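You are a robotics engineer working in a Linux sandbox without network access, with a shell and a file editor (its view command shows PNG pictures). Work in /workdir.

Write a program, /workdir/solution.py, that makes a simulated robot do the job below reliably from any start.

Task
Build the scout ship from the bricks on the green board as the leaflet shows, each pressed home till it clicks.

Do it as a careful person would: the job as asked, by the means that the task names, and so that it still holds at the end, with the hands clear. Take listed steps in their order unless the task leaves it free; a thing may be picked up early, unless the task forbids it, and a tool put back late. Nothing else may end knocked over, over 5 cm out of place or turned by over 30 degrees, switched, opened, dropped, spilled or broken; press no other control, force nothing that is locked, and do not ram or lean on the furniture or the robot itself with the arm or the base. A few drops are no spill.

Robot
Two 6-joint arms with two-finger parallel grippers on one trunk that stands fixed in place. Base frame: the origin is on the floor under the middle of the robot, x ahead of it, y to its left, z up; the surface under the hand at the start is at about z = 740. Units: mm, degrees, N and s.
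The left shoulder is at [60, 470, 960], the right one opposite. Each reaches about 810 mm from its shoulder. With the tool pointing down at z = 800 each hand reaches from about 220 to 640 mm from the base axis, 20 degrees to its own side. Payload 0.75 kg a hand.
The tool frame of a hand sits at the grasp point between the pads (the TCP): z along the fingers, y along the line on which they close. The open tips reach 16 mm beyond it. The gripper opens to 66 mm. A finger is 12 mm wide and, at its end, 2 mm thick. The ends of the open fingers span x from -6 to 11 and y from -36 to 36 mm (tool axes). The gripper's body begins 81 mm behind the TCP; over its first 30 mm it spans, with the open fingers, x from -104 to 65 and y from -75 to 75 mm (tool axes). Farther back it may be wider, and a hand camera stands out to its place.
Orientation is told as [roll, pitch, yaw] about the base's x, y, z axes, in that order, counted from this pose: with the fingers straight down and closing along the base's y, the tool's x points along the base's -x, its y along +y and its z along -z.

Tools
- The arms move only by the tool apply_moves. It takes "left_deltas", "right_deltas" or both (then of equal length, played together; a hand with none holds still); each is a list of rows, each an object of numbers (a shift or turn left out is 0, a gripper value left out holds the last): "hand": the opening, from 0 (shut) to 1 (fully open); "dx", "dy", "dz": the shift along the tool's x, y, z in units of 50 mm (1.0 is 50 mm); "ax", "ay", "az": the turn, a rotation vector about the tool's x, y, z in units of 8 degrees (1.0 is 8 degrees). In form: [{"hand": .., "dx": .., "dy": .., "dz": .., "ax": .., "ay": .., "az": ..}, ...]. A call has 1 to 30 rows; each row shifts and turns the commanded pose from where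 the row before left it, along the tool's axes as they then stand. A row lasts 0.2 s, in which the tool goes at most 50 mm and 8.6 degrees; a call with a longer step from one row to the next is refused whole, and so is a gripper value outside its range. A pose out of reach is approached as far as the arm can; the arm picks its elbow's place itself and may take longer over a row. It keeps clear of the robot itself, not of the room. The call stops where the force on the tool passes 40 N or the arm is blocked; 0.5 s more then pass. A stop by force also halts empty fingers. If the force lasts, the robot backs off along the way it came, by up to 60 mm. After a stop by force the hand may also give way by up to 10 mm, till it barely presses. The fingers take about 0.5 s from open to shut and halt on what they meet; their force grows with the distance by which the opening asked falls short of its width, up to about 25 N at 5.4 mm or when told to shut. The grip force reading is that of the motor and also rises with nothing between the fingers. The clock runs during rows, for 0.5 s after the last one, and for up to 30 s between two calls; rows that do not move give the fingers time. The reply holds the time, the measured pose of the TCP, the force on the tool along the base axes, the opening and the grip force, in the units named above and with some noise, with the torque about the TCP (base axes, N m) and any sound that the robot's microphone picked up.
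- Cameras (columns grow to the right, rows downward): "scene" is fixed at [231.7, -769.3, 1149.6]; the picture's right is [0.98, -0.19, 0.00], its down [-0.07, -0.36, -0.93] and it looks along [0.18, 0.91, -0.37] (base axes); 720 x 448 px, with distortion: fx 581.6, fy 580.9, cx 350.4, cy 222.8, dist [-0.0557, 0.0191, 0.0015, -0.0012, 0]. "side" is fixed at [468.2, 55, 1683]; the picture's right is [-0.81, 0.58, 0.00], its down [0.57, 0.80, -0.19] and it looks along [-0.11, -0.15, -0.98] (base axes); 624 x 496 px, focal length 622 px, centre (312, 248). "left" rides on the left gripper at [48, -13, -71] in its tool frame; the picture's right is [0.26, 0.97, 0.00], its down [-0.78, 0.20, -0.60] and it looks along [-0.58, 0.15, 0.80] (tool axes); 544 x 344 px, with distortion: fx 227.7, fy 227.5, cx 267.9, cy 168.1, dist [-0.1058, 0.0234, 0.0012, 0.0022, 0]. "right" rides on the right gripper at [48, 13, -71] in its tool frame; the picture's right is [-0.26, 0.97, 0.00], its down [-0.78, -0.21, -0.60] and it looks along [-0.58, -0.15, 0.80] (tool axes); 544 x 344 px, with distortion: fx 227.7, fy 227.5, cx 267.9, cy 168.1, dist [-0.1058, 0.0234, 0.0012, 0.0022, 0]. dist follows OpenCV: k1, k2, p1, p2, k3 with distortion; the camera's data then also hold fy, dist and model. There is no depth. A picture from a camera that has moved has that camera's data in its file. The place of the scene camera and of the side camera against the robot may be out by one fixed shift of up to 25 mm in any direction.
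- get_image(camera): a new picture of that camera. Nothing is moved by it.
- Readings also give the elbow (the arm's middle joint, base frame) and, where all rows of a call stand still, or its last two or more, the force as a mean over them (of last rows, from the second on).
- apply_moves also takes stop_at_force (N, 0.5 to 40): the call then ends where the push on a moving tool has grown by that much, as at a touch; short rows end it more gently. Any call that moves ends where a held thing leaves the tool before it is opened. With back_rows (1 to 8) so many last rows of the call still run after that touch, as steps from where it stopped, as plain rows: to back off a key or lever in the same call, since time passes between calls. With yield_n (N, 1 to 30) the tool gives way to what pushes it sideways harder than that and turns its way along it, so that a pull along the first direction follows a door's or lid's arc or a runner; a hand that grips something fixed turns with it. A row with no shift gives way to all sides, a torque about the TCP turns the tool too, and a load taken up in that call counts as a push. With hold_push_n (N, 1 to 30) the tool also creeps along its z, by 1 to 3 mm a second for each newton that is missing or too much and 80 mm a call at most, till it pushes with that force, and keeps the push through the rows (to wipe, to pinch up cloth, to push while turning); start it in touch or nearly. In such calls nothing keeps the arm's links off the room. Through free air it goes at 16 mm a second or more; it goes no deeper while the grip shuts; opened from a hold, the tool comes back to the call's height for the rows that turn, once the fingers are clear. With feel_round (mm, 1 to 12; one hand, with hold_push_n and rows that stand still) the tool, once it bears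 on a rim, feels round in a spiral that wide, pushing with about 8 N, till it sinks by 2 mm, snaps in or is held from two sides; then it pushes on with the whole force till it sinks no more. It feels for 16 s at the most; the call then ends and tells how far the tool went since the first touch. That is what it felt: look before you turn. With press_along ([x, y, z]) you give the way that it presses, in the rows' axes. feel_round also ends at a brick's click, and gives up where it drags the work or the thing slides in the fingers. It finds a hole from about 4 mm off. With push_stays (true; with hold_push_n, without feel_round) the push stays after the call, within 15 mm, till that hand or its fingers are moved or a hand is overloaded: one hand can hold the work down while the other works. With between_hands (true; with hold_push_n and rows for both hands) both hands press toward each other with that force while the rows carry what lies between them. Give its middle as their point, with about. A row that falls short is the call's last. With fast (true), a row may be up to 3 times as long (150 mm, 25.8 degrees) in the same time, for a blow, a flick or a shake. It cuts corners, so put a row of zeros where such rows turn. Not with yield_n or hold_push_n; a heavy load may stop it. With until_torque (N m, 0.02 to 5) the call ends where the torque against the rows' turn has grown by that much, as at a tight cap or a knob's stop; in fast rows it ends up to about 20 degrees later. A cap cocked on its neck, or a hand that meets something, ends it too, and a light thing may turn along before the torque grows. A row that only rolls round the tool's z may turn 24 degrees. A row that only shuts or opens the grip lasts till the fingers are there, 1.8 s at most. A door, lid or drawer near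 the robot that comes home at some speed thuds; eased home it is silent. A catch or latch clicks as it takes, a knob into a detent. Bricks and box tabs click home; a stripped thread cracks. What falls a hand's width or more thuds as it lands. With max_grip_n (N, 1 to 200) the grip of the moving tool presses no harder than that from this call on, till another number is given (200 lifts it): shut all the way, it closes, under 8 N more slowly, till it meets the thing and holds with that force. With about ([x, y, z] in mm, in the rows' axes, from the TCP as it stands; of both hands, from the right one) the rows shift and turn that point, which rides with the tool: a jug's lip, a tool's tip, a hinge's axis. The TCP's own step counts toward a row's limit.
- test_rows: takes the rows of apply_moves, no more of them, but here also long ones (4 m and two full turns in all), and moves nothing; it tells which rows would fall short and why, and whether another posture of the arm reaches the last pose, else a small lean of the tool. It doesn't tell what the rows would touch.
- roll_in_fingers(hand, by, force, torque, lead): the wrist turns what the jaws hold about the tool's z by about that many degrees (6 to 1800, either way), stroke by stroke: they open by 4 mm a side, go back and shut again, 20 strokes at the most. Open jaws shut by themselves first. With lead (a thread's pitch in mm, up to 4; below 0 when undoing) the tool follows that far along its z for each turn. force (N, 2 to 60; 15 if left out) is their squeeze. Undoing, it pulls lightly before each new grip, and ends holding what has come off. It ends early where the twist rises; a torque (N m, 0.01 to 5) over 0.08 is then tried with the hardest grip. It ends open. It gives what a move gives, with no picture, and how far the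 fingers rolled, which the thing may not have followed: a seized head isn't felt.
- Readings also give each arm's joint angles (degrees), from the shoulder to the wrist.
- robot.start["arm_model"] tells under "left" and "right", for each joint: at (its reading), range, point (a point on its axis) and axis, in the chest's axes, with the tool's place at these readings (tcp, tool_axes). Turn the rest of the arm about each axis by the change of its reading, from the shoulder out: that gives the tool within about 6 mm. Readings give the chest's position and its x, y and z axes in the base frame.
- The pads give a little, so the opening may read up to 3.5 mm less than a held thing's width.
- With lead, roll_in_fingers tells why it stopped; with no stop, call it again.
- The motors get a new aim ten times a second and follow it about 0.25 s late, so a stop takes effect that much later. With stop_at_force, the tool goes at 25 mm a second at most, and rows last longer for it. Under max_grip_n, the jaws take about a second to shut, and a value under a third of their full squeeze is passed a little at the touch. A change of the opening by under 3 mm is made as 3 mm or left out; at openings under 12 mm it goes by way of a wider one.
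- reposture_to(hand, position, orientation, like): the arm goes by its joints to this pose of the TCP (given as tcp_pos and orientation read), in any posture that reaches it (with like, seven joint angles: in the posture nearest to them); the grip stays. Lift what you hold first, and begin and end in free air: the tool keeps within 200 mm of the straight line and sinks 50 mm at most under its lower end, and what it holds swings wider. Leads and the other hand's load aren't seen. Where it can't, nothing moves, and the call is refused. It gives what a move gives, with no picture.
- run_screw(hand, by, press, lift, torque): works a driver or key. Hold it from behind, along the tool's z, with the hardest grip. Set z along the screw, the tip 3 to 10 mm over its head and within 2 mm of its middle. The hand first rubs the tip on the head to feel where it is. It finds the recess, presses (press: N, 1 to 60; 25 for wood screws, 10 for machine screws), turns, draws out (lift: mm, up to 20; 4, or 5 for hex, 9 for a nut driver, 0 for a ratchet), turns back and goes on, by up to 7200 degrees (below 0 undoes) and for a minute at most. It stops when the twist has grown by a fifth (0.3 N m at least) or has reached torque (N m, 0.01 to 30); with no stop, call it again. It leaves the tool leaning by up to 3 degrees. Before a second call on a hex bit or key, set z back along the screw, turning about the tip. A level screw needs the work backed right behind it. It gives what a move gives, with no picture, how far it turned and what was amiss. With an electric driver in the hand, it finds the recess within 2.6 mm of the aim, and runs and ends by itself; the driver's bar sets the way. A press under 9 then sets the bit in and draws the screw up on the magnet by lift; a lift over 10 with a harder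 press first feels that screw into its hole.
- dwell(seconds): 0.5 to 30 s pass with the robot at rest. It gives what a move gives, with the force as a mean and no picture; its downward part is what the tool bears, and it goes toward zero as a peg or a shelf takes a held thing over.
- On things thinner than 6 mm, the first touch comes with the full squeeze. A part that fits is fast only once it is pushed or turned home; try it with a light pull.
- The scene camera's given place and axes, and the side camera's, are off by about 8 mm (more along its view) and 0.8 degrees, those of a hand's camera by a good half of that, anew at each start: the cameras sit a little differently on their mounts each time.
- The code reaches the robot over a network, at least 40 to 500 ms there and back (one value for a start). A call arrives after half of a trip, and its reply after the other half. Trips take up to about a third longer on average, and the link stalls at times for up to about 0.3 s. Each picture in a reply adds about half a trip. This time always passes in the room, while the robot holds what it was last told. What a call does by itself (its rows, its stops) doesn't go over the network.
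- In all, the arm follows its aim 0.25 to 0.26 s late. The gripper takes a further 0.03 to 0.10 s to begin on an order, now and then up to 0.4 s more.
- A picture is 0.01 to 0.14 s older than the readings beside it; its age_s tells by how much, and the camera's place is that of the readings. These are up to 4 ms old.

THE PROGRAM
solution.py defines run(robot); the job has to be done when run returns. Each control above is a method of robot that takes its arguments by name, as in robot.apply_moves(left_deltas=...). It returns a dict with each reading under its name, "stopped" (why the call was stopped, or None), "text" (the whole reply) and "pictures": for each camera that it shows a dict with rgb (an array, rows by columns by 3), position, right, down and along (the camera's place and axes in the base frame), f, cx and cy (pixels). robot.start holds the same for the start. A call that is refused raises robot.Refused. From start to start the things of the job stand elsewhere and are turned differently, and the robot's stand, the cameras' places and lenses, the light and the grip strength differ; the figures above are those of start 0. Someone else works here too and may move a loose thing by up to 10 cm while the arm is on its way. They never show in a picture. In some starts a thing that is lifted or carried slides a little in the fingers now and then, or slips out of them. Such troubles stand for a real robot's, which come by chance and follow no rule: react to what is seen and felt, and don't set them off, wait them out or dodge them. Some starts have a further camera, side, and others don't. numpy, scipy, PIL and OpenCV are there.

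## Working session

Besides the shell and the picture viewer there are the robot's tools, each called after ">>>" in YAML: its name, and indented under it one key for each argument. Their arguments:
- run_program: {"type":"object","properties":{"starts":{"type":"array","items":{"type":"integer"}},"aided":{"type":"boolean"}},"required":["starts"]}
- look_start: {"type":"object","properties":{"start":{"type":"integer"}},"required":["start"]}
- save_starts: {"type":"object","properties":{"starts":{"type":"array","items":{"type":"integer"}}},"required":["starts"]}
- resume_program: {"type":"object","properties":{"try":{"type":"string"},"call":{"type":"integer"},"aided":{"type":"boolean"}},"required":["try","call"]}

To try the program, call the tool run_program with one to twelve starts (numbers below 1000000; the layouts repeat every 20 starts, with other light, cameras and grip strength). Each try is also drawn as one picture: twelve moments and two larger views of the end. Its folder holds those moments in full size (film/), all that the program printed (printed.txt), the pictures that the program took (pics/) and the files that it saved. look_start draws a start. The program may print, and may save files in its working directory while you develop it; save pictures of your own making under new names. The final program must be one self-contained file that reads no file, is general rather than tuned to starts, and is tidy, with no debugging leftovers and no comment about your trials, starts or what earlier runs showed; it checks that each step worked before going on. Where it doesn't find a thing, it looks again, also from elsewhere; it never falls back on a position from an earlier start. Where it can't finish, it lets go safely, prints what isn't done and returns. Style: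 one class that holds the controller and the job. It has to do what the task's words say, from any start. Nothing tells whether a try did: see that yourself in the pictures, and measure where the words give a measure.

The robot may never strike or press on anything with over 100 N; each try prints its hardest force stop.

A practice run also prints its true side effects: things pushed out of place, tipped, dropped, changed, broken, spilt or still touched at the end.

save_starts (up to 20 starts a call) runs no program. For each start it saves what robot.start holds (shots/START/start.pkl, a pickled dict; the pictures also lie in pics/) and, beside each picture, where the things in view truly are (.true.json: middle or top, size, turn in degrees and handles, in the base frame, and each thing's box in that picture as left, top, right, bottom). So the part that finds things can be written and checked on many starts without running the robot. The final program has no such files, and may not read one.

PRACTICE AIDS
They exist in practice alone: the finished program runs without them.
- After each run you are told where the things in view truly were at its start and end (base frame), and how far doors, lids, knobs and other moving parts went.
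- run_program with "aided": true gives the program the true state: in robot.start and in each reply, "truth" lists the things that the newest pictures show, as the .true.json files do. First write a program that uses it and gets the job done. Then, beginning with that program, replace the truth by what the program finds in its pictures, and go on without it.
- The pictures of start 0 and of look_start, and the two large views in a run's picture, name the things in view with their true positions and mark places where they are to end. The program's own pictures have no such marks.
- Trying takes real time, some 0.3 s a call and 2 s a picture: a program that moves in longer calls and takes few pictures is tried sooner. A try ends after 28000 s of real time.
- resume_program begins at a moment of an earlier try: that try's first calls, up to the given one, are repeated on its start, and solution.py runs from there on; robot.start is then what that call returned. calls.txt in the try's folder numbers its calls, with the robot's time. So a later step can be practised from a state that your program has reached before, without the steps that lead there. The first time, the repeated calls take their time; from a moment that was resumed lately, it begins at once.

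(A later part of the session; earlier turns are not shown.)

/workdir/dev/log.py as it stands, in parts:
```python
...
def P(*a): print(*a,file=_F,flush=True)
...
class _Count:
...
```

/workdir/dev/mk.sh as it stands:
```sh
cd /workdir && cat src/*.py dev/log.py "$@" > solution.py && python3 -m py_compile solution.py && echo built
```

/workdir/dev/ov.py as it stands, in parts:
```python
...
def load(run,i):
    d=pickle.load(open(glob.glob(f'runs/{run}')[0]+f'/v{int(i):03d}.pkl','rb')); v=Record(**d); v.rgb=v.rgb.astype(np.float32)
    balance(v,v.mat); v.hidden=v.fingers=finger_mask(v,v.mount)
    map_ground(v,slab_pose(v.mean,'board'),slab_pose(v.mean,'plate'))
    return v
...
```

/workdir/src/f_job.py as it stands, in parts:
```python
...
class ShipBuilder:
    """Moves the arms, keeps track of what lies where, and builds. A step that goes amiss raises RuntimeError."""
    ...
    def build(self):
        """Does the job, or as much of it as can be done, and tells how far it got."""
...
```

View /workdir/view/m213.png

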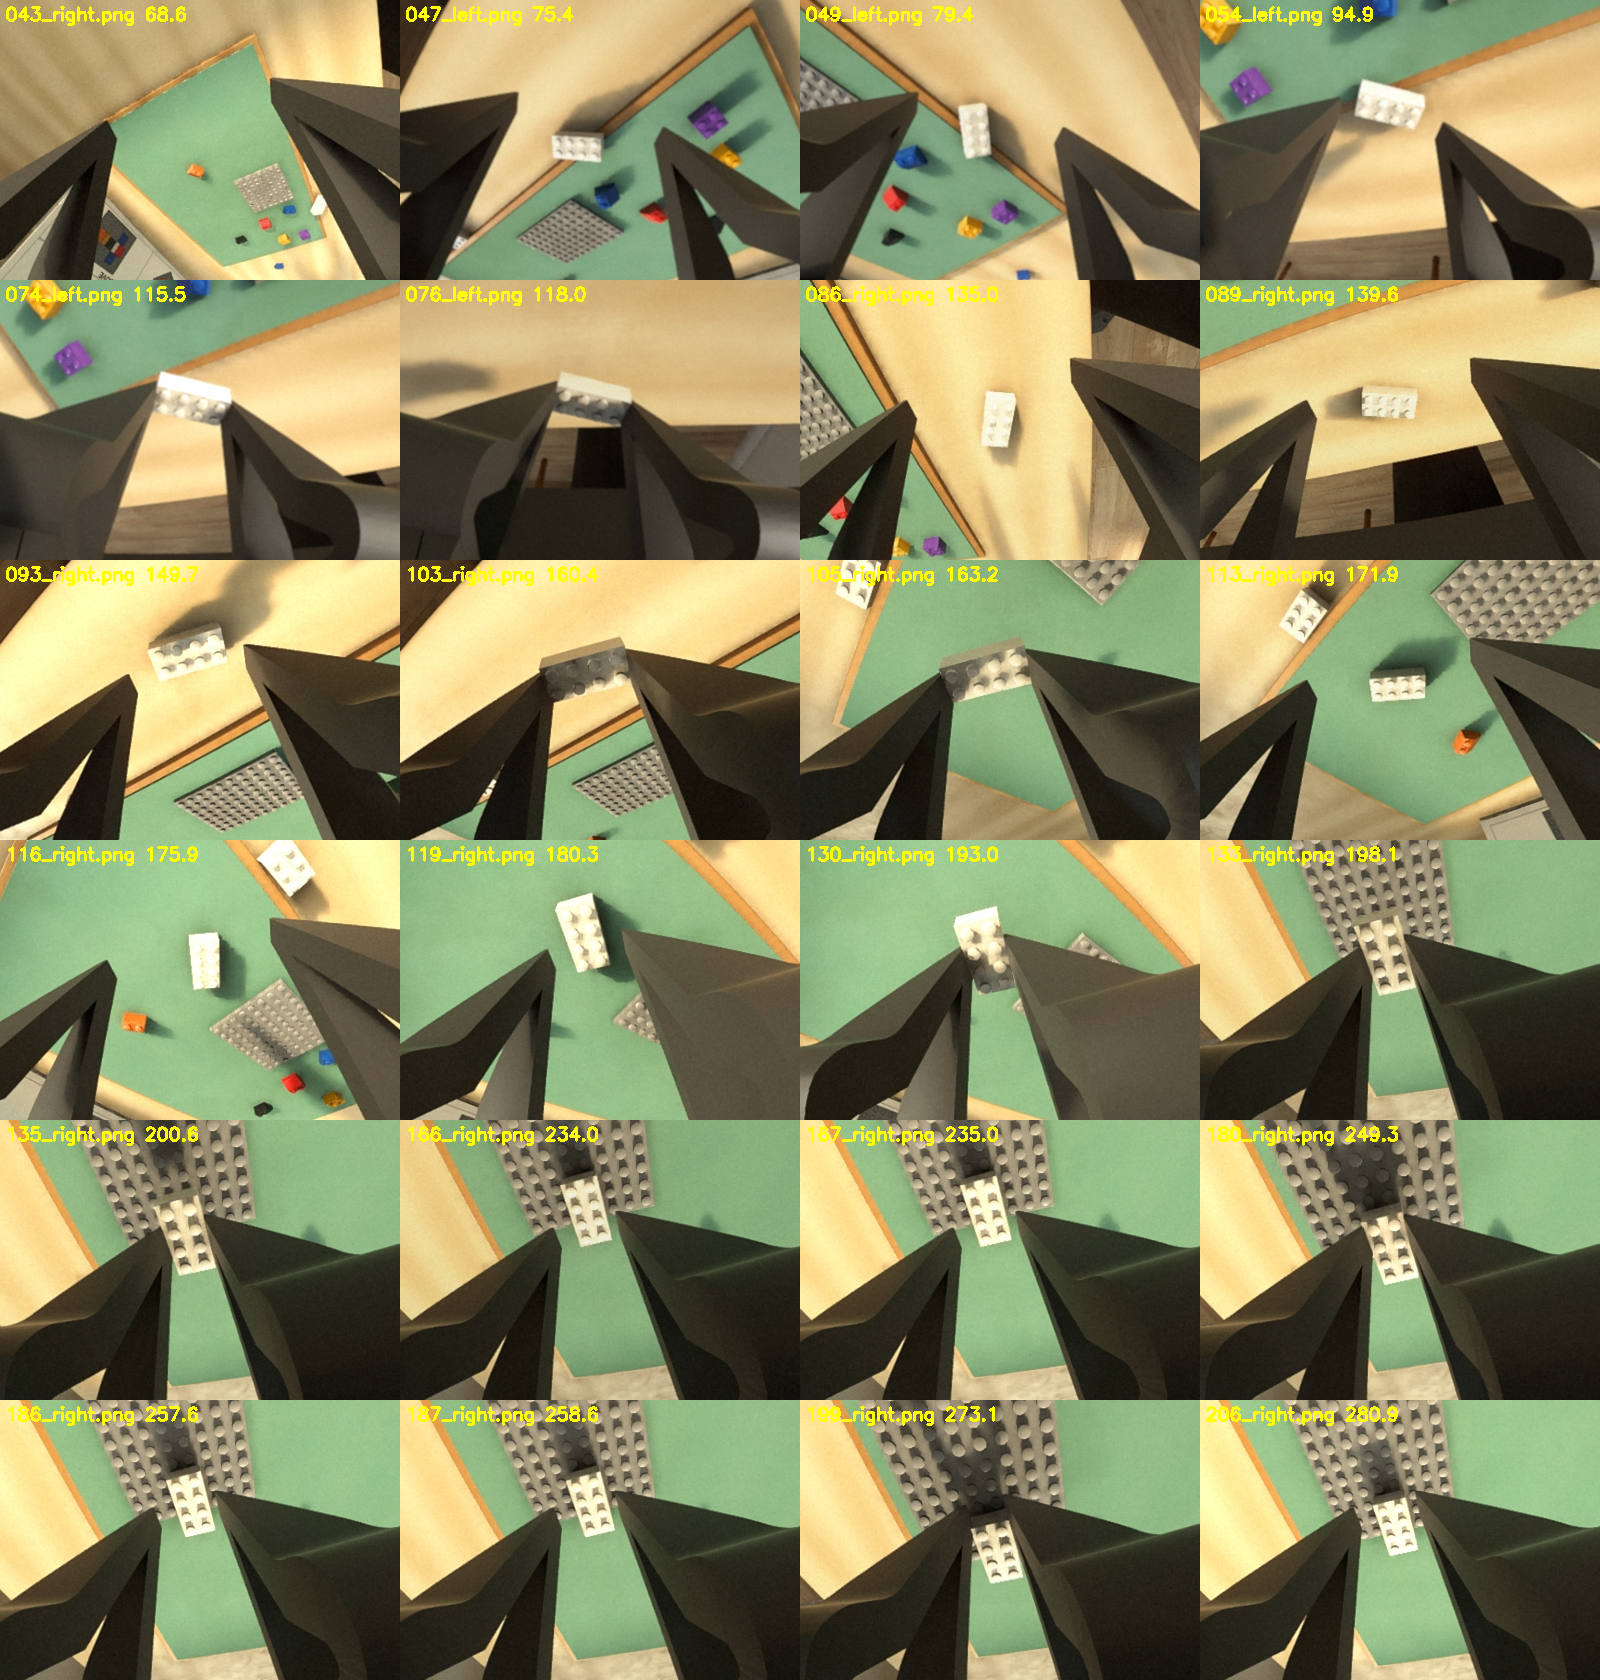

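```bash
cd /workdir; python3 - <<'E'
import cv2,json,numpy as np
ims=[]
X,Y=np.meshgrid(300+np.arange(450)/3,-100+np.arange(450)/3)
for n in ('017_right','113_right','116_right','133_right','135_right','166_right','186_right','206_right'):
    d=json.load(open(f'/workdir/runs/066_start213/pics/{n}.json')); im=cv2.imread(f'/workdir/runs/066_start213/pics/{n}.png')
    R=np.array([d['right'],d['down'],d['along']]); P=(np.stack([X,Y,np.full_like(X,752)],-1).reshape(-1,3)-d['position'])@R.T
    uv=cv2.projectPoints(P,np.zeros(3),np.zeros(3),np.array([[d['f'],0,d['cx']],[0,d['fy'],d['cy']],[0,0,1]]),np.array(d['dist']))[0].reshape(450,450,2).astype(np.float32)
    o=cv2.remap(im,uv[...,0],uv[...,1],cv2.INTER_LINEAR)
    for y in (-50,-26,30): cv2.line(o,(0,(y+100)*3),(450,(y+100)*3),(0,0,255),1)
    cv2.putText(o,f"{n} {np.round(d['position'])}",(5,20),0,.55,(0,255,255),2); ims.append(o)
cv2.imwrite('/workdir/view/m213b.png',np.vstack([np.hstack(ims[:4]),np.hstack(ims[4:])]))
E
awk '$2>196 && $2<236' runs/066_start213/calls.txt | awk '{printf "%s:%s%s ", $1,$2,($4=="get_image"?"*":"")}'; sed -n 70,130p src/c_belief.py
```

```text
108:197.8 109:198.1* 110:200.3 111:200.6* 112:202.3 113:204.0 114:205.0 115:206.0 116:207.0 117:208.1 118:209.1 119:210.2 120:211.2 121:212.3 122:213.3 123:214.3 124:215.3 125:216.5 126:217.5 127:218.5 128:219.6 129:221.0 130:222.4 131:223.9 132:225.3 133:226.7 134:228.1 135:229.6 136:230.8 137:232.0 138:233.6 139:234.0* 140:235.0*     """The small shift and turn by which a picture shows the plate to have been nudged."""
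    to_camera, plate = inverse(camera_pose(belief, view)), slab_pose(belief.mean, "plate")
    eye = inverse(to_camera @ plate)[:3, 3]
    marks = [(plate_edges(eye), view.hidden)] + ([(ship_edges(ship, eye), view.handful)] if ship else [])
    shifts = np.vstack([ground_grid((0, 0), (half, half), cell, 0.).reshape(-1, 3)
                        for half, cell in ((4, .5), (15, 1))])
    options = []
    for angle in np.arange(-9, 9.1, 1.5):
        seen = to_camera @ plate @ frame(about_z(angle))
        score = sum(edge_support(view, seen, edges, shifts @ to_camera[:3, :3].T, hidden) for edges, hidden in marks)
        score -= .5 * np.log1p(np.square(shifts).sum(1) + angle ** 2)
        options.append((score.max(), *shifts[score.argmax(), :2], angle))
    return np.array(max(options)[1:])


def absorb(belief, view, names, reaches, ship):
    """Corrects the belief by the edges of the named slabs and the ship; returns how well each slab fits."""
    def seen(mean, name):
        return inverse(camera_pose(belief, view, mean)) @ slab_pose(mean, name)

    mean, sureness = belief.mean.copy(), np.linalg.inv(belief.spread)
    lever, fits = {}, {}
    for name in names:
        lever[name] = np.zeros((6, 48))
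        for i in np.r_[PART[view.hand], PART[name]]:
            lever[name][:, i] = step_between(seen(mean, name), seen(mean + .01 * np.eye(48)[i], name)) / .01
    for reach in reaches:
        matrix, vector = sureness.copy(), sureness @ (belief.mean - mean)
        for name in names:
            pose = seen(mean, name)
            eye = inverse(pose)[:3, 3]
            if name == "board":
                edges, image = slab_edges(MAT_HALF, (0, 0), eye, 5, 2.), view.green
            else:
                edges, image = plate_edges(eye), view.grey
            fits[name] = edge_terms(view, image, pose, edges, reach, .07, view.hidden)
            terms = [fits[name]]
            if name == "plate" and ship and reach <= 3:
                terms.append(edge_terms(view, view.tones, pose, ship_edges(ship, eye), reach, 10, view.handful))
            matrix += lever[name].T @ sum(t.matrix for t in terms) @ lever[name]
            vector += lever[name].T @ sum(t.vector for t in terms)
        mean += np.linalg.solve(matrix, vector)
    belief.mean, belief.spread = mean, np.linalg.inv(matrix)
    return fits


def map_ground(view, board, plate):
    """Adds where a picture shows the mat and the plate, how bright the plate is and how warm the table's colour."""
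    view.on_mat, view.on_plate, on_table = np.zeros((3, *view.bright.shape), np.float32)
    paint_slab(view.on_plate, view, inverse(view.pose) @ plate, PLATE_HALF + 3)
    paint_slab(view.on_mat, view, inverse(view.pose) @ board, MAT_HALF - 1)
    paint_slab(on_table, view, inverse(view.pose) @ board @ shifted(y=-40), BOARD_HALF + [100, 40])
    paint_slab(on_table, view, inverse(view.pose) @ board, BOARD_HALF + 8, 0)
    view.on_mat *= 1 - view.on_plate
    bare = view.bright[(view.on_plate > view.hidden) & (view.green < .15)]
    view.plate_bright = np.median(bare) + .25 if len(bare) else 0
    warmth = (view.red - view.blue)[(on_table > view.hidden) & ~view.glaring]
    view.table_warmth = np.clip(np.median(warmth), .22, .38) if len(warmth) > 500 else .3


def ground_grid(centre, half, cell, level):
```

View /workdir/view/m213b.png

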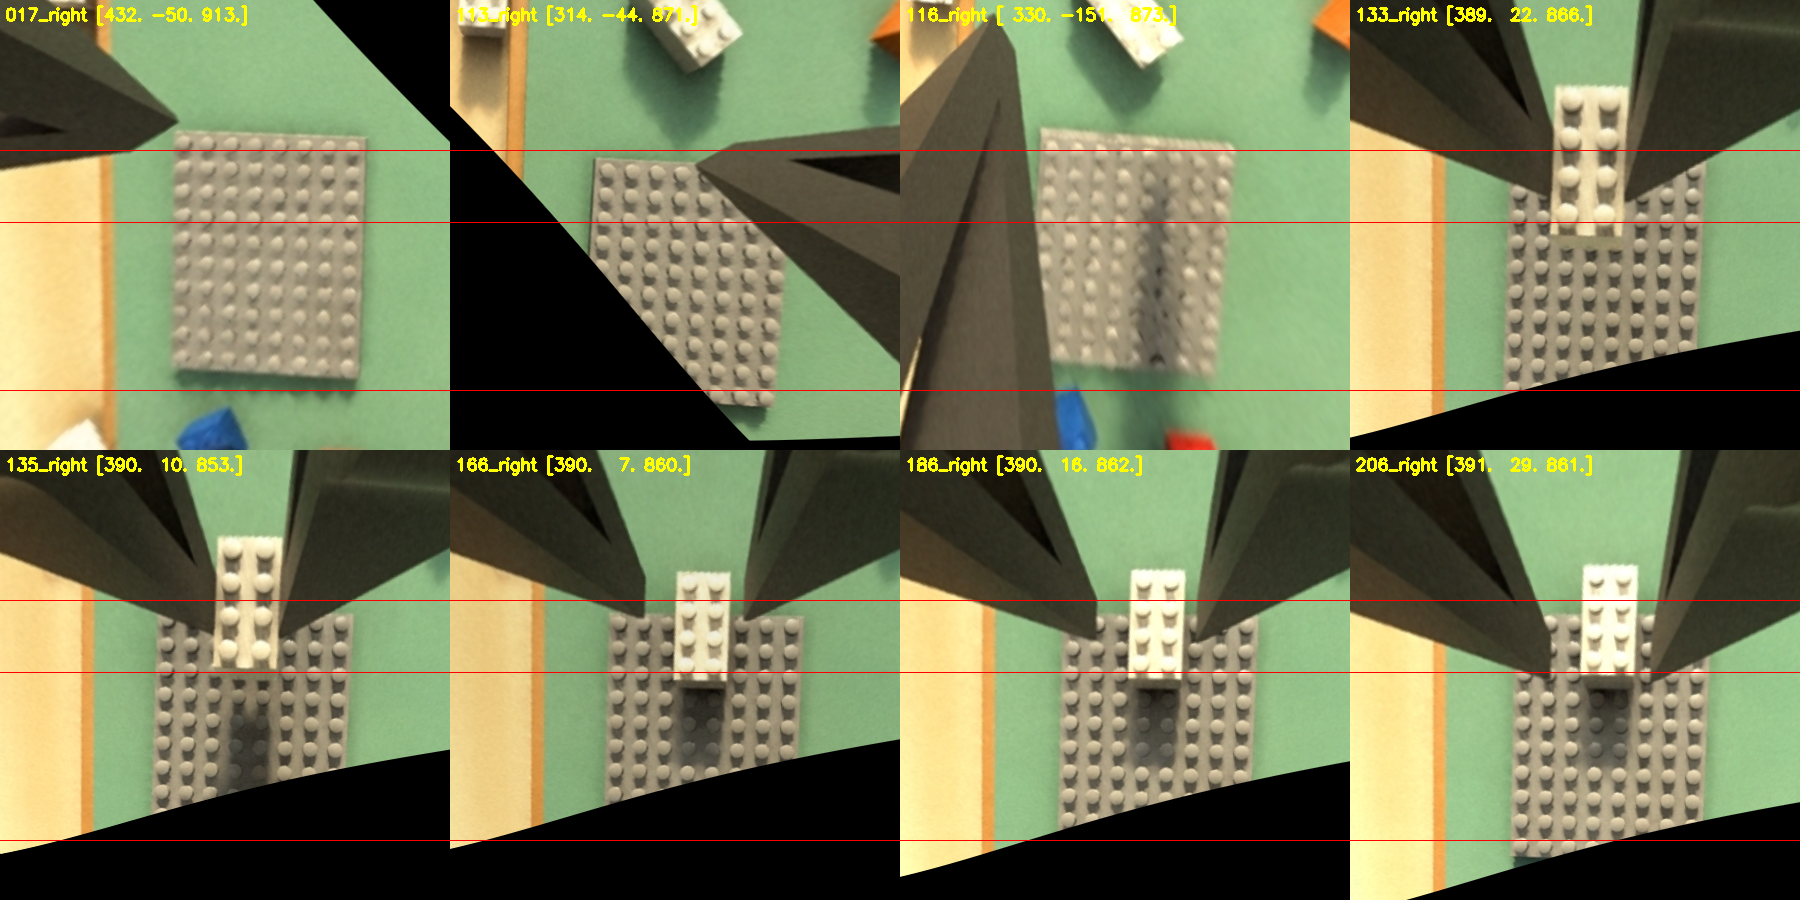

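```bash
cd /workdir; cat src/b_vision.py | sed -n 1,203p; cat > dev/y6.py <<'E'
_ps=plate_shift
def plate_shift(belief,view,ship):
    r=_ps(belief,view,ship); P('  PSHIFT',len(_PICS),r)
    if np.abs(r[:2]).max()>5: pickle.dump((belief,view,len(ship)),open(f'ps{len(_PICS):03d}.pkl','wb'))
    return r
_h1=ShipBuilder.hear
def _h2(s,r):
    _h1(s,r)
    if s.now['t']>250: raise SystemExit
ShipBuilder.hear=_h2
def run(robot):
    try: ShipBuilder(_Count(robot)).build()
    except SystemExit: pass
E
sh dev/mk.sh dev/y6.py
```

```text
# ---------------------------------------------------------------- pictures

MAT_COLOUR = np.array([.70, 1., .865])


def make_view(picture, hand, joints, opening):
    focal = np.array([picture["f"], picture.get("fy", picture["f"])], float)
    return Record(hand=hand, joints=joints, opening=opening, rgb=picture["rgb"].astype(np.float32), focal=focal,
                  centre=np.array([picture["cx"], picture["cy"]], float) - .5,
                  lens=np.array(picture.get("dist", np.zeros(5)), float))


def project(view, points):
    """Pixels of points given in the camera's axes."""
    depth = np.maximum(points[..., 2], 1.)
    x, y = points[..., 0] / depth, points[..., 1] / depth
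    r = np.minimum(x * x + y * y, 4)
    k1, k2, p1, p2, k3 = view.lens
    gain = 1 + r * (k1 + r * (k2 + r * k3))
    bent = np.stack([x * gain + 2 * p1 * x * y + p2 * (r + 2 * x * x),
                     y * gain + 2 * p2 * x * y + p1 * (r + 2 * y * y)], -1)
    return bent * view.focal + view.centre


def sight_lines(view, pixels):
    """Unit directions, in the camera's axes, of pixels."""
    flat = ((pixels - view.centre) / view.focal).reshape(-1, 1, 2)
    flat = cv2.undistortPoints(flat, np.eye(3), view.lens).reshape(pixels.shape)
    return unit(np.concatenate([flat, np.ones_like(flat[..., :1])], -1))


def sample(image, pixels, outside=None):
    places = pixels.reshape(-1, pixels.shape[-2], 2).astype(np.float32)
    border = dict(borderMode=cv2.BORDER_REPLICATE) if outside is None else dict(borderValue=outside)
    return cv2.remap(image, places, None, cv2.INTER_LINEAR, **border).reshape(pixels.shape[:-1] + image.shape[2:])


def mat_colour(rgb):
    """Colour of the greenest large patch of a picture, and the share of the picture that it covers."""
    smooth = cv2.blur(rgb, (5, 5))[::2, ::2].reshape(-1, 3)
    lit = smooth[smooth[:, 1] > 45]
    if len(lit) < 500:
        return MAT_COLOUR * 128, 0.
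    green = np.log(lit + 5) @ [-.75, 1, -.25]
    patch = green > np.percentile(green, 96) - .1
    return np.median(lit[patch], 0), patch.sum() / len(smooth) * (np.median(green[patch]) > .08)


def washed_out(rgb):
    """Where a picture shows a wide stretch of overexposed table, which a white brick still outshines in blue."""
    clipped = (rgb[..., 1] > 246).astype(np.uint8)
    wide = cv2.dilate(cv2.erode(clipped, np.ones((31, 31))), np.ones((61, 61)))
    dull = wide * clipped * (cv2.GaussianBlur(rgb[..., 2], (0, 0), .6) < 251)
    return cv2.morphologyEx(dull, cv2.MORPH_OPEN, np.ones((3, 3))).astype(np.float32)


def balance(view, mat):
    """Adds maps of redness, blueness, greenness, greyness and brightness, freed of the camera's colour cast."""
    level = np.log(cv2.GaussianBlur(view.rgb, (0, 0), .6) * (MAT_COLOUR / mat).astype(np.float32) + .05)
    view.red, view.blue = level[..., 0] - level[..., 1], level[..., 2] - level[..., 1]
    view.green = -.75 * view.red - .25 * view.blue
    view.grey = -np.maximum(view.green, view.red - view.blue - .05)
    view.bright = level.max(-1)
    view.glaring = (view.rgb[..., 0] > 245) & (view.rgb[..., 2] < 225)
    view.washed = washed_out(view.rgb)
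    view.tones = 100 * np.log(cv2.GaussianBlur(view.rgb, (0, 0), .5) + 25)
    view.ridges = ridge_maps(view.tones, 5)
    on_mat = (np.abs(view.green - .27) < .06) & (np.abs(view.blue + .13) < .1)
    if on_mat.sum() > 2000:
        view.bright -= np.median(view.bright[on_mat])


def cover(mask, view, points, margin=2):
    """Paints the outline of a convex body (camera axes) into a mask."""
    outline = cv2.convexHull(np.round(np.clip(project(view, points), -3000, 3000)).astype(np.int32))
    cv2.fillConvexPoly(mask, outline, 1)
    if margin:
        cv2.polylines(mask, [outline], True, 1, 2 * margin)


def paint_slab(mask, view, seen, half, value=1):
    """Paints a flat rectangle into a mask, as far as it lies in front of the camera."""
    pixels = np.stack(np.meshgrid(*[np.arange(0., size, 2) + .5 for size in mask.shape[::-1]]), -1)
    eye, lines = inverse(seen)[:3, 3], sight_lines(view, pixels) @ seen[:3, :3]
    inside = box_distance(eye + lines * eye[2] / np.maximum(-lines[..., 2:], 1e-6), half) < 0
    mask[cv2.resize(inside.astype(np.uint8), mask.shape[::-1]) > 0] = value


def finger_mask(view, mount):
    mask = np.zeros(view.rgb.shape[:2], np.float32)
    for side in (-1, 1):
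        cover(mask, view, carry(inverse(mount), finger_points(view.opening, side, (0, 40, 80))))
        knuckle = np.array([[x, side * (view.opening / 2 + y), z]
                            for x, y, z in product((-30, 0, 22), (8, 38), (-32, -50, -75))])
        cover(mask, view, carry(inverse(mount), knuckle))
    return mask


def edge_pixels(view, seen, edges):
    """Pixels of edge samples and their normals, which point away from the body."""
    pixels = project(view, carry(seen, edges.points))
    along = unit(project(view, carry(seen, edges.points + .2 * edges.along)) - pixels)
    normals = along[:, ::-1] * [1, -1]
    outward = project(view, carry(seen, edges.points + .2 * edges.outward)) - pixels
    return pixels, normals * np.where((outward * normals).sum(1) < 0, -1, 1)[:, None]


def strongest_step(image, pixels, normals, reach):
    """Offset and size of the best edge along each normal: a fall of a plain map, any change of a colour one."""
    offsets = np.arange(-reach - 1.5, reach + 1.51, .5)
    across = normals[:, None, None, ::-1] * [1, -1] * np.array([-1., 0., 1.])[:, None]
    profile = sample(image, pixels[:, None, None] + offsets[:, None, None] * normals[:, None, None] + across).mean(2)
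    fall = profile[:, :-4] - profile[:, 4:]
    if fall.ndim == 3:
        fall = np.linalg.norm(fall, axis=-1)
    best, rows = fall[:, 1:-1].argmax(1) + 1, np.arange(len(fall))
    before, peak, after = fall[rows, best - 1], fall[rows, best], fall[rows, best + 1]
    fine = np.clip((before - after) / np.minimum(before - 2 * peak + after, -1e-6), -1, 1) / 4
    return offsets[best + 2] + fine, peak * (peak >= np.maximum(before, after))


def edge_terms(view, image, seen, edges, reach, least, hidden):
    """Normal equations for a step of the pose `seen` (thing in camera) that lays its edges on the picture's."""
    pixels, normals = edge_pixels(view, seen, edges)
    offsets, strength = strongest_step(image, pixels, normals, reach)
    free = sample(hidden, np.stack([pixels, pixels + (offsets + 2)[:, None] * normals,
                                    pixels + (offsets - 2)[:, None] * normals]), 1).max(0) < .1
    free &= edges.weight > 0
    nudges = np.concatenate([np.broadcast_to(np.eye(3)[:, None], (3, len(pixels), 3)),
                             np.radians(np.cross(np.eye(3)[:, None], edges.points))])
    slopes = ((project(view, carry(seen, edges.points + .01 * nudges)) - pixels) * normals).sum(-1).T / .01
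    found = free & (strength > least)
    weights = found * edges.weight / (1 + (offsets / (.4 * reach)) ** 2) ** 2
    return Record(matrix=slopes.T @ (slopes * weights[:, None]), vector=slopes.T @ (weights * offsets),
                  free=free.sum(), hits=(found & (np.abs(offsets) < 1)).sum())


def ridge_maps(image, half_strength):
    """For eight directions, how plainly the colour changes that way at each pixel, from 0 to 1."""
    slopes = np.stack([cv2.Sobel(image, -1, 1, 0), cv2.Sobel(image, -1, 0, 1)], -1) / 8
    change = [np.linalg.norm(slopes @ about_z(22.5 * k)[:2, 0], axis=-1) for k in range(8)]
    return np.array([cv2.GaussianBlur(c / (c + half_strength), (0, 0), 1) for c in change], np.float32)


def ridge_slots(normals):
    return np.round(np.degrees(np.arctan2(normals[..., 1], normals[..., 0])) / 22.5).astype(int) % 8


def edge_support(view, seen, edges, shifts, hidden):
    """How well a picture bears out these edges when the pose `seen` is shifted by each of these (camera axes)."""
    pixels = project(view, carry(seen, edges.points) + shifts[:, None])
    height, width = hidden.shape
    stacked = np.clip(pixels, 0, [width - 1, height - 1])
    stacked[..., 1] += height * ridge_slots(edge_pixels(view, seen, edges)[1])
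    support = (sample(view.ridges.reshape(-1, width), stacked) - .3) * (1 - sample(hidden, pixels, 1))
    return support @ edges.weight


def slab_edges(half, levels, eye, spacing, noise):
    """Samples on the outline of a flat rectangle; `levels` are its heights on the sides away from and toward `eye`."""
    points, along, outward = [], [], []
    for axis, side in product((0, 1), (-1, 1)):
        normal, tangent = np.eye(3)[axis] * side, np.eye(3)[1 - axis]
        level = levels[int(eye @ normal > half[axis])]
        for t in np.arange(spacing, half[1 - axis], spacing):
            points += [normal * half[axis] + tangent * t * sign + UP * level for sign in (-1, 1)]
            along += [tangent] * 2
            outward += [normal] * 2
    return Record(points=np.array(points), along=np.array(along), outward=np.array(outward),
                  weight=np.full(len(points), noise ** -2))


def finger_edges(opening):
    """Samples on the outline of both fingertips as the hand's camera sees them (tool axes)."""
    points, along, outward = [], [], []
    for side in (-1, 1):
        corners = finger_points(opening, side, (0, 28))
        for first, last, count, away in ((0, 2, 7, [0, 0, 1]), (1, 5, 14, [1, side * .3, .4]),
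                                         (2, 6, 14, [-1, -side * .3, .4])):
            span = corners[last] - corners[first]
            points += [corners[first] + span * t for t in np.linspace(.15, .85, count)]
            along += [unit(span)] * count
            outward += [away] * count
    return Record(points=np.array(points), along=np.array(along), outward=np.array(outward, float), weight=2.)


def fit_mount(view):
    """The camera's pose in the tool frame, from where the fingertips show; None if they aren't found."""
    nominal, edges = MOUNT[view.hand], finger_edges(view.opening)
    shade, darkness = cv2.GaussianBlur(np.clip(view.bright, -1.1, -.2), (0, 0), 1.5), -view.rgb.mean(-1)
    shifts = np.stack(np.meshgrid(*[np.arange(-45., 46., 1.5)] * 2), -1).reshape(-1, 1, 2)
    prior, fits = np.diag(np.repeat([8., .4], 3) ** -2.), []
    for depth in range(-20, 21, 4):
        pixels, normals = edge_pixels(view, inverse(nominal @ shifted(z=depth)), edges)
        score = (sample(shade, shifts + pixels + 2.5 * normals) - sample(shade, shifts + pixels - 2.5 * normals)).sum(1)
        mount = nominal @ shifted(*-shifts[score.argmax(), 0] * (90 - depth) / view.focal, depth)
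        for reach in (8, 6, 4, 3, 2, 2, 2):
            terms = edge_terms(view, darkness, inverse(mount), edges, reach, 10, np.zeros_like(darkness))
            off = step_between(np.eye(4), mount @ inverse(nominal))
            mount = inverse(moved(np.linalg.solve(terms.matrix + prior, terms.vector + prior @ off))) @ mount
        fits.append((terms.hits / len(pixels), mount))
    share, mount = max(fits, key=lambda fit: fit[0])
    return mount if share > .78 else None
built
```

>>> run_program:
  starts: [213]

```text
start 213: the program ran to its end; ended at 250 s after 149 calls; force stops 0; side effects: scout is still touched; picture: runs/067_start213/film.png
truly, at the start (base frame, mm): grey base plate middle [381.0, -10.0, 750.0], turned -89.0 degrees; white two-by-four brick middle [316.0, 70.0, 751.0], turned -130.0 degrees; yellow two-by-two brick middle [392.0, 134.0, 754.0], turned -168.0 degrees; orange two-by-two sloped brick middle [448.0, -94.0, 754.0], turned 32.0 degrees; blue two-by-two sloped brick middle [434.0, 261.0, 746.0], turned 55.0 degrees; blue two-by-two sloped brick middle [363.0, 54.0, 754.0], turned 65.0 degrees; white two-by-three brick middle [311.0, -105.0, 746.0], turned -88.0 degrees; black two-by-two sloped brick middle [459.0, 95.0, 754.0], turned 95.0 degrees; red two-by-two sloped brick middle [406.0, 66.0, 754.0], turned -89.0 degrees; building board middle [430.0, -10.0, 744.0], turned -90.0 degrees; purple two-by-two brick middle [356.0, 140.0, 754.0], turned -86.0 degrees; scout ship leaflet middle [710.0, 34.0, 873.0], turned -99.0 degrees
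truly, at the end (base frame, mm): grey base plate middle [381.0, -9.0, 750.0], turned -89.0 degrees; white two-by-four brick middle [382.0, -24.0, 758.0], turned -89.0 degrees; yellow two-by-two brick middle [392.0, 134.0, 754.0], turned -168.0 degrees; orange two-by-two sloped brick middle [448.0, -94.0, 754.0], turned 32.0 degrees; blue two-by-two sloped brick middle [434.0, 261.0, 746.0], turned 55.0 degrees; blue two-by-two sloped brick middle [363.0, 54.0, 754.0], turned 65.0 degrees; white two-by-three brick middle [311.0, -105.0, 746.0], turned -88.0 degrees; black two-by-two sloped brick middle [459.0, 95.0, 754.0], turned 95.0 degrees; red two-by-two sloped brick middle [406.0, 66.0, 754.0], turned -89.0 degrees; building board middle [430.0, -10.0, 744.0], turned -90.0 degrees; purple two-by-two brick middle [356.0, 141.0, 754.0], turned -86.0 degrees; scout ship leaflet middle [710.0, 34.0, 873.0], turned -99.0 degrees
```

```bash
cd /workdir; cp bak/solution_066.py solution.py; grep -E "PSHIFT|  view (2[3-9]|3)|HOVER|LAND|spot|PRINT|pushed" runs/067_start213/o.txt | cut -c1-150; ls runs/067_start213/ps*
```

```text
  view 3 t=19 r {'b': (121, 123)} [429.08  -6.23 -89.4    0.     0.     0.  ] 0
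  PSHIFT 4 [2.  0.  1.5]
  view 23 t=144 r {'b': (58, 60), 'p': (73, 73)} [433.63  -8.55 -89.82 384.96  -8.88  91.39] 10
  view 24 t=149 r {'b': (42, 43), 'p': (0, 0)} [433.59  -8.52 -89.85 384.85  -8.85  91.36] 10
  view 25 t=160 r {'b': (31, 31), 'p': (17, 17)} [433.26  -8.5  -89.88 384.73  -8.6   91.19] 10
  view 26 t=172 r {'b': (23, 23), 'p': (34, 34)} [433.22  -8.51 -89.88 384.7   -8.49  91.32] 9
HOVER t=172
  PSHIFT 27 [  0. -15.   0.]
  view 27 t=175 r {'b': (33, 34), 'p': (53, 78)} [433.17  -8.55 -89.89 384.28 -23.41  91.27] 9
  PSHIFT 28 [0. 1. 0.]
  view 28 t=177 r {'b': (29, 29), 'p': (53, 62)} [433.2   -8.55 -89.88 384.33 -22.41  91.21] 9
LAND t=181
  pushed t=206 3.95 [-0.03 -1.1  -2.33 -0.19 -0.55 -0.39] clicks 0
  PSHIFT 29 [-0.5  4.   0. ]
  view 29 t=209 r {'b': (41, 41), 'p': (64, 70)} [433.19  -8.53 -89.89 383.95 -18.13  91.13] 10
  spot [-4.  -1.6] 0
  PSHIFT 30 [ 0. 15.  0.]
  view 30 t=209 r {'b': (41, 41), 'p': (51, 76)} [433.18  -8.55 -89.89 383.7   -3.19  91.14] 10
  spot [-10.   -1.6] 0
  view 31 t=222 r {'b': (32, 37), 'p': (62, 63)} [433.16  -8.54 -89.9  383.75  -3.19  91.19] 10
HOVER t=222
  PSHIFT 32 [ 0. -6.  0.]
  view 32 t=224 r {'b': (36, 36), 'p': (79, 79)} [433.17  -8.53 -89.89 383.92  -8.43  91.26] 10
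  PSHIFT 33 [0. 0. 0.]
  view 33 t=226 r {'b': (32, 32), 'p': (72, 72)} [433.2   -8.52 -89.89 384.    -8.12  91.22] 9
LAND t=228
runs/067_start213/ps027.pkl
runs/067_start213/ps030.pkl
runs/067_start213/ps032.pkl
```

```bash
cd /workdir && cmp solution.py bak/solution_066.py && echo same; cat src/*.py | cmp - bak/solution_066.py && echo srcsame; wc -l src/*.py; ls runs | tail -20
```

```text
same
srcsame
   122 src/a_geometry.py
   203 src/b_vision.py
   185 src/c_belief.py
   429 src/d_bricks.py
   167 src/e_room.py
  1136 src/f_job.py
  2242 total
063_start208
063_start212
064_start204
064_start207
064_start208
064_start212
065_start207
066_start213
066_start214
066_start215
066_start216
066_start217
066_start218
066_start219
066_start220
066_start221
066_start224
066_start227
066_start229
067_start213
```

```bash
cd /workdir && cat src/c_belief.py
```

```text
# ---------------------------------------------------------------- where the hands, the board and the plate are

TABLE_TOP, BOARD_TOP, PLATE_THICKNESS = 740., 748., 3.2
BOARD_HALF, MAT_HALF, PLATE_HALF = np.array([200., 110.]), np.array([194., 103.9]), np.array([40., 32.])
# One Kalman filter holds, for each hand, its joint offsets, a fixed shift, the error of its camera
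# mount and a drift that is forgotten as the arm moves; and x, y and heading of the board and the plate.
PART = {"left": slice(0, 21), "right": slice(21, 42), "board": slice(42, 45), "plate": slice(45, 48)}
DRIFT = np.repeat([.7, .3], 3)
LEVEL = {"board": BOARD_TOP, "plate": BOARD_TOP + PLATE_THICKNESS}


def new_belief():
    hand = np.r_[.7, .7, .7, 2.5, 1.5, 2.5, 3, 3, 3, .4, .4, .4, .3, .3, .3, DRIFT]
    return Record(mean=np.zeros(48), spread=np.diag(np.r_[hand, hand, np.ones(6)] ** 2), mount=dict(MOUNT),
                  known=set(), last={})


def tool_pose(mean, hand, joints):
    """Where the tool truly is when the motors read these angles."""
    errors = mean[PART[hand]]
    pose = forward(hand, joints + errors[:6])
    return frame(turn(errors[18:]) @ pose[:3, :3], pose[:3, 3] + errors[6:9] + errors[15:18])


def joints_for(mean, hand, pose):
    """The motor angles that truly bring the tool to a pose, or None."""
    errors = mean[PART[hand]]
    joints = backward(hand, frame(turn(-errors[18:]) @ pose[:3, :3], pose[:3, 3] - errors[6:9] - errors[15:18]))
    return None if joints is None else joints - errors[:6]


def camera_pose(belief, view, mean=None):
    mean = belief.mean if mean is None else mean
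    return tool_pose(mean, view.hand, view.joints) @ belief.mount[view.hand] @ moved(mean[PART[view.hand]][9:15])


def slab_pose(mean, name):
    x, y, heading = mean[PART[name]]
    return frame(about_z(heading), (x, y, LEVEL[name]))


def set_slab(belief, name, place, spread):
    part = PART[name]
    belief.mean[part] = place
    belief.spread[part, :] = belief.spread[:, part] = 0
    belief.spread[part, part] = np.diag(np.square(spread))
    belief.known.add(name)


def age(belief, view):
    """Lets the belief loosen by how far the hand has gone since its last picture."""
    now = forward(view.hand, view.joints)
    step = step_between(belief.last.get(view.hand, now), now)
    belief.last[view.hand] = now
    keep = np.exp(-(np.linalg.norm(step[:3]) + np.linalg.norm(step[3:]) + 2) / 250)
    drift = np.arange(48)[PART[view.hand]][15:]
    belief.mean[drift] *= keep
    belief.spread[drift, :] *= keep
    belief.spread[:, drift] *= keep
    belief.spread[drift, drift] += (1 - keep ** 2) * DRIFT ** 2
    for name, creep in (("board", [.1, .1, .02]), ("plate", [.2, .2, .2])):
        belief.spread[PART[name], PART[name]] += np.diag(np.square(creep))


def plate_edges(eye):
    return slab_edges(PLATE_HALF, (.4, -1.2), eye, 2, 1.)


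def plate_shift(belief, view, ship):
    """The small shift and turn by which a picture shows the plate to have been nudged."""
    to_camera, plate = inverse(camera_pose(belief, view)), slab_pose(belief.mean, "plate")
    eye = inverse(to_camera @ plate)[:3, 3]
    marks = [(plate_edges(eye), view.hidden)] + ([(ship_edges(ship, eye), view.handful)] if ship else [])
    shifts = np.vstack([ground_grid((0, 0), (half, half), cell, 0.).reshape(-1, 3)
                        for half, cell in ((4, .5), (15, 1))])
    options = []
    for angle in np.arange(-9, 9.1, 1.5):
        seen = to_camera @ plate @ frame(about_z(angle))
        score = sum(edge_support(view, seen, edges, shifts @ to_camera[:3, :3].T, hidden) for edges, hidden in marks)
        score -= .5 * np.log1p(np.square(shifts).sum(1) + angle ** 2)
        options.append((score.max(), *shifts[score.argmax(), :2], angle))
    return np.array(max(options)[1:])


def absorb(belief, view, names, reaches, ship):
    """Corrects the belief by the edges of the named slabs and the ship; returns how well each slab fits."""
    def seen(mean, name):
        return inverse(camera_pose(belief, view, mean)) @ slab_pose(mean, name)

    mean, sureness = belief.mean.copy(), np.linalg.inv(belief.spread)
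    lever, fits = {}, {}
    for name in names:
        lever[name] = np.zeros((6, 48))
        for i in np.r_[PART[view.hand], PART[name]]:
            lever[name][:, i] = step_between(seen(mean, name), seen(mean + .01 * np.eye(48)[i], name)) / .01
    for reach in reaches:
        matrix, vector = sureness.copy(), sureness @ (belief.mean - mean)
        for name in names:
            pose = seen(mean, name)
            eye = inverse(pose)[:3, 3]
            if name == "board":
                edges, image = slab_edges(MAT_HALF, (0, 0), eye, 5, 2.), view.green
            else:
                edges, image = plate_edges(eye), view.grey
            fits[name] = edge_terms(view, image, pose, edges, reach, .07, view.hidden)
            terms = [fits[name]]
            if name == "plate" and ship and reach <= 3:
                terms.append(edge_terms(view, view.tones, pose, ship_edges(ship, eye), reach, 10, view.handful))
            matrix += lever[name].T @ sum(t.matrix for t in terms) @ lever[name]
            vector += lever[name].T @ sum(t.vector for t in terms)
        mean += np.linalg.solve(matrix, vector)
    belief.mean, belief.spread = mean, np.linalg.inv(matrix)
    return fits


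def map_ground(view, board, plate):
    """Adds where a picture shows the mat and the plate, how bright the plate is and how warm the table's colour."""
    view.on_mat, view.on_plate, on_table = np.zeros((3, *view.bright.shape), np.float32)
    paint_slab(view.on_plate, view, inverse(view.pose) @ plate, PLATE_HALF + 3)
    paint_slab(view.on_mat, view, inverse(view.pose) @ board, MAT_HALF - 1)
    paint_slab(on_table, view, inverse(view.pose) @ board @ shifted(y=-40), BOARD_HALF + [100, 40])
    paint_slab(on_table, view, inverse(view.pose) @ board, BOARD_HALF + 8, 0)
    view.on_mat *= 1 - view.on_plate
    bare = view.bright[(view.on_plate > view.hidden) & (view.green < .15)]
    view.plate_bright = np.median(bare) + .25 if len(bare) else 0
    warmth = (view.red - view.blue)[(on_table > view.hidden) & ~view.glaring]
    view.table_warmth = np.clip(np.median(warmth), .22, .38) if len(warmth) > 500 else .3


def ground_grid(centre, half, cell, level):
    xs, ys = (np.arange(-h, h + .1, cell) + c for c, h in zip(centre, half))
    return np.stack(np.broadcast_arrays(xs[None, :], ys[:, None], level), -1)


def on_ground(belief, view, image, grid):
    """A picture's map laid out on points of the table, and where the picture shows these."""
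    points = carry(inverse(camera_pose(belief, view)), grid)
    pixels = project(view, points)
    shown = (sample(view.hidden, pixels, 1) < .1) & (points[..., 2] > .55 * np.linalg.norm(points, axis=-1))
    return sample(image, pixels) * shown, shown


def best_rectangle(votes, grid, half, band):
    """Score, x, y and heading of the rectangle that holds the most votes and has the fewest around it."""
    cell = grid[0, 1, 0] - grid[0, 0, 0]
    size = cell * np.ceil((np.hypot(*half) + band) / cell)
    patch, found = ground_grid((0, 0), (size, size), cell, 0.), []
    for heading in range(0, 180, 3):
        distance = box_distance(patch @ about_z(heading), half)
        kernel = ((distance < 0) * 2. - (distance < band)).astype(np.float32)
        score = cv2.filter2D(votes.astype(np.float32), -1, kernel, borderType=cv2.BORDER_CONSTANT)
        at = np.unravel_index(score.argmax(), score.shape)
        found.append((score[at] / (distance < 0).sum(), *grid[at][:2], heading))
    return max(found)


def greenness(view):
    """+1 on the mat, -1 off it."""
    return np.clip((view.green - .15) / .06, -1, 1)


def find_board(belief, views):
    grid = ground_grid((420, 0), (400, 650), 5, BOARD_TOP)
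    maps = [on_ground(belief, view, np.maximum(greenness(view), -.7), grid) for view in views]
    votes = sum(m for m, _ in maps) / np.maximum(sum(shown for _, shown in maps), 1)
    score, x, y, heading = best_rectangle(votes, grid, MAT_HALF, 30)
    far_side = about_z(heading)[:2, 1] @ [x, y] > 0
    return score, (x, y, heading if far_side else heading - 180)


def find_plate(belief, views):
    """The score and the place of the plate-sized patch on the board that is most nearly all grey."""
    board = slab_pose(belief.mean, "board")
    grid = ground_grid(board[:2, 3], (250, 250), 2.5, LEVEL["plate"])
    maps = []
    for view in views:
        grey = (np.hypot(view.red, view.blue - .02) < .15) & (view.bright > -.8)
        vivid = np.hypot(view.red, view.blue) > .65
        maps.append(on_ground(belief, view, np.select([grey, vivid], [1, 0], -1).astype(np.float32), grid))
    votes = sum(m for m, _ in maps) / np.maximum(sum(shown for _, shown in maps), 1)
    on_board = carry(inverse(board), grid)
    votes[(on_board[..., 1] > BOARD_HALF[1]) | (box_distance(on_board, BOARD_HALF) > 36)] = 0
    score, *place = best_rectangle(votes, grid, PLATE_HALF, 8)
    return score, place
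```

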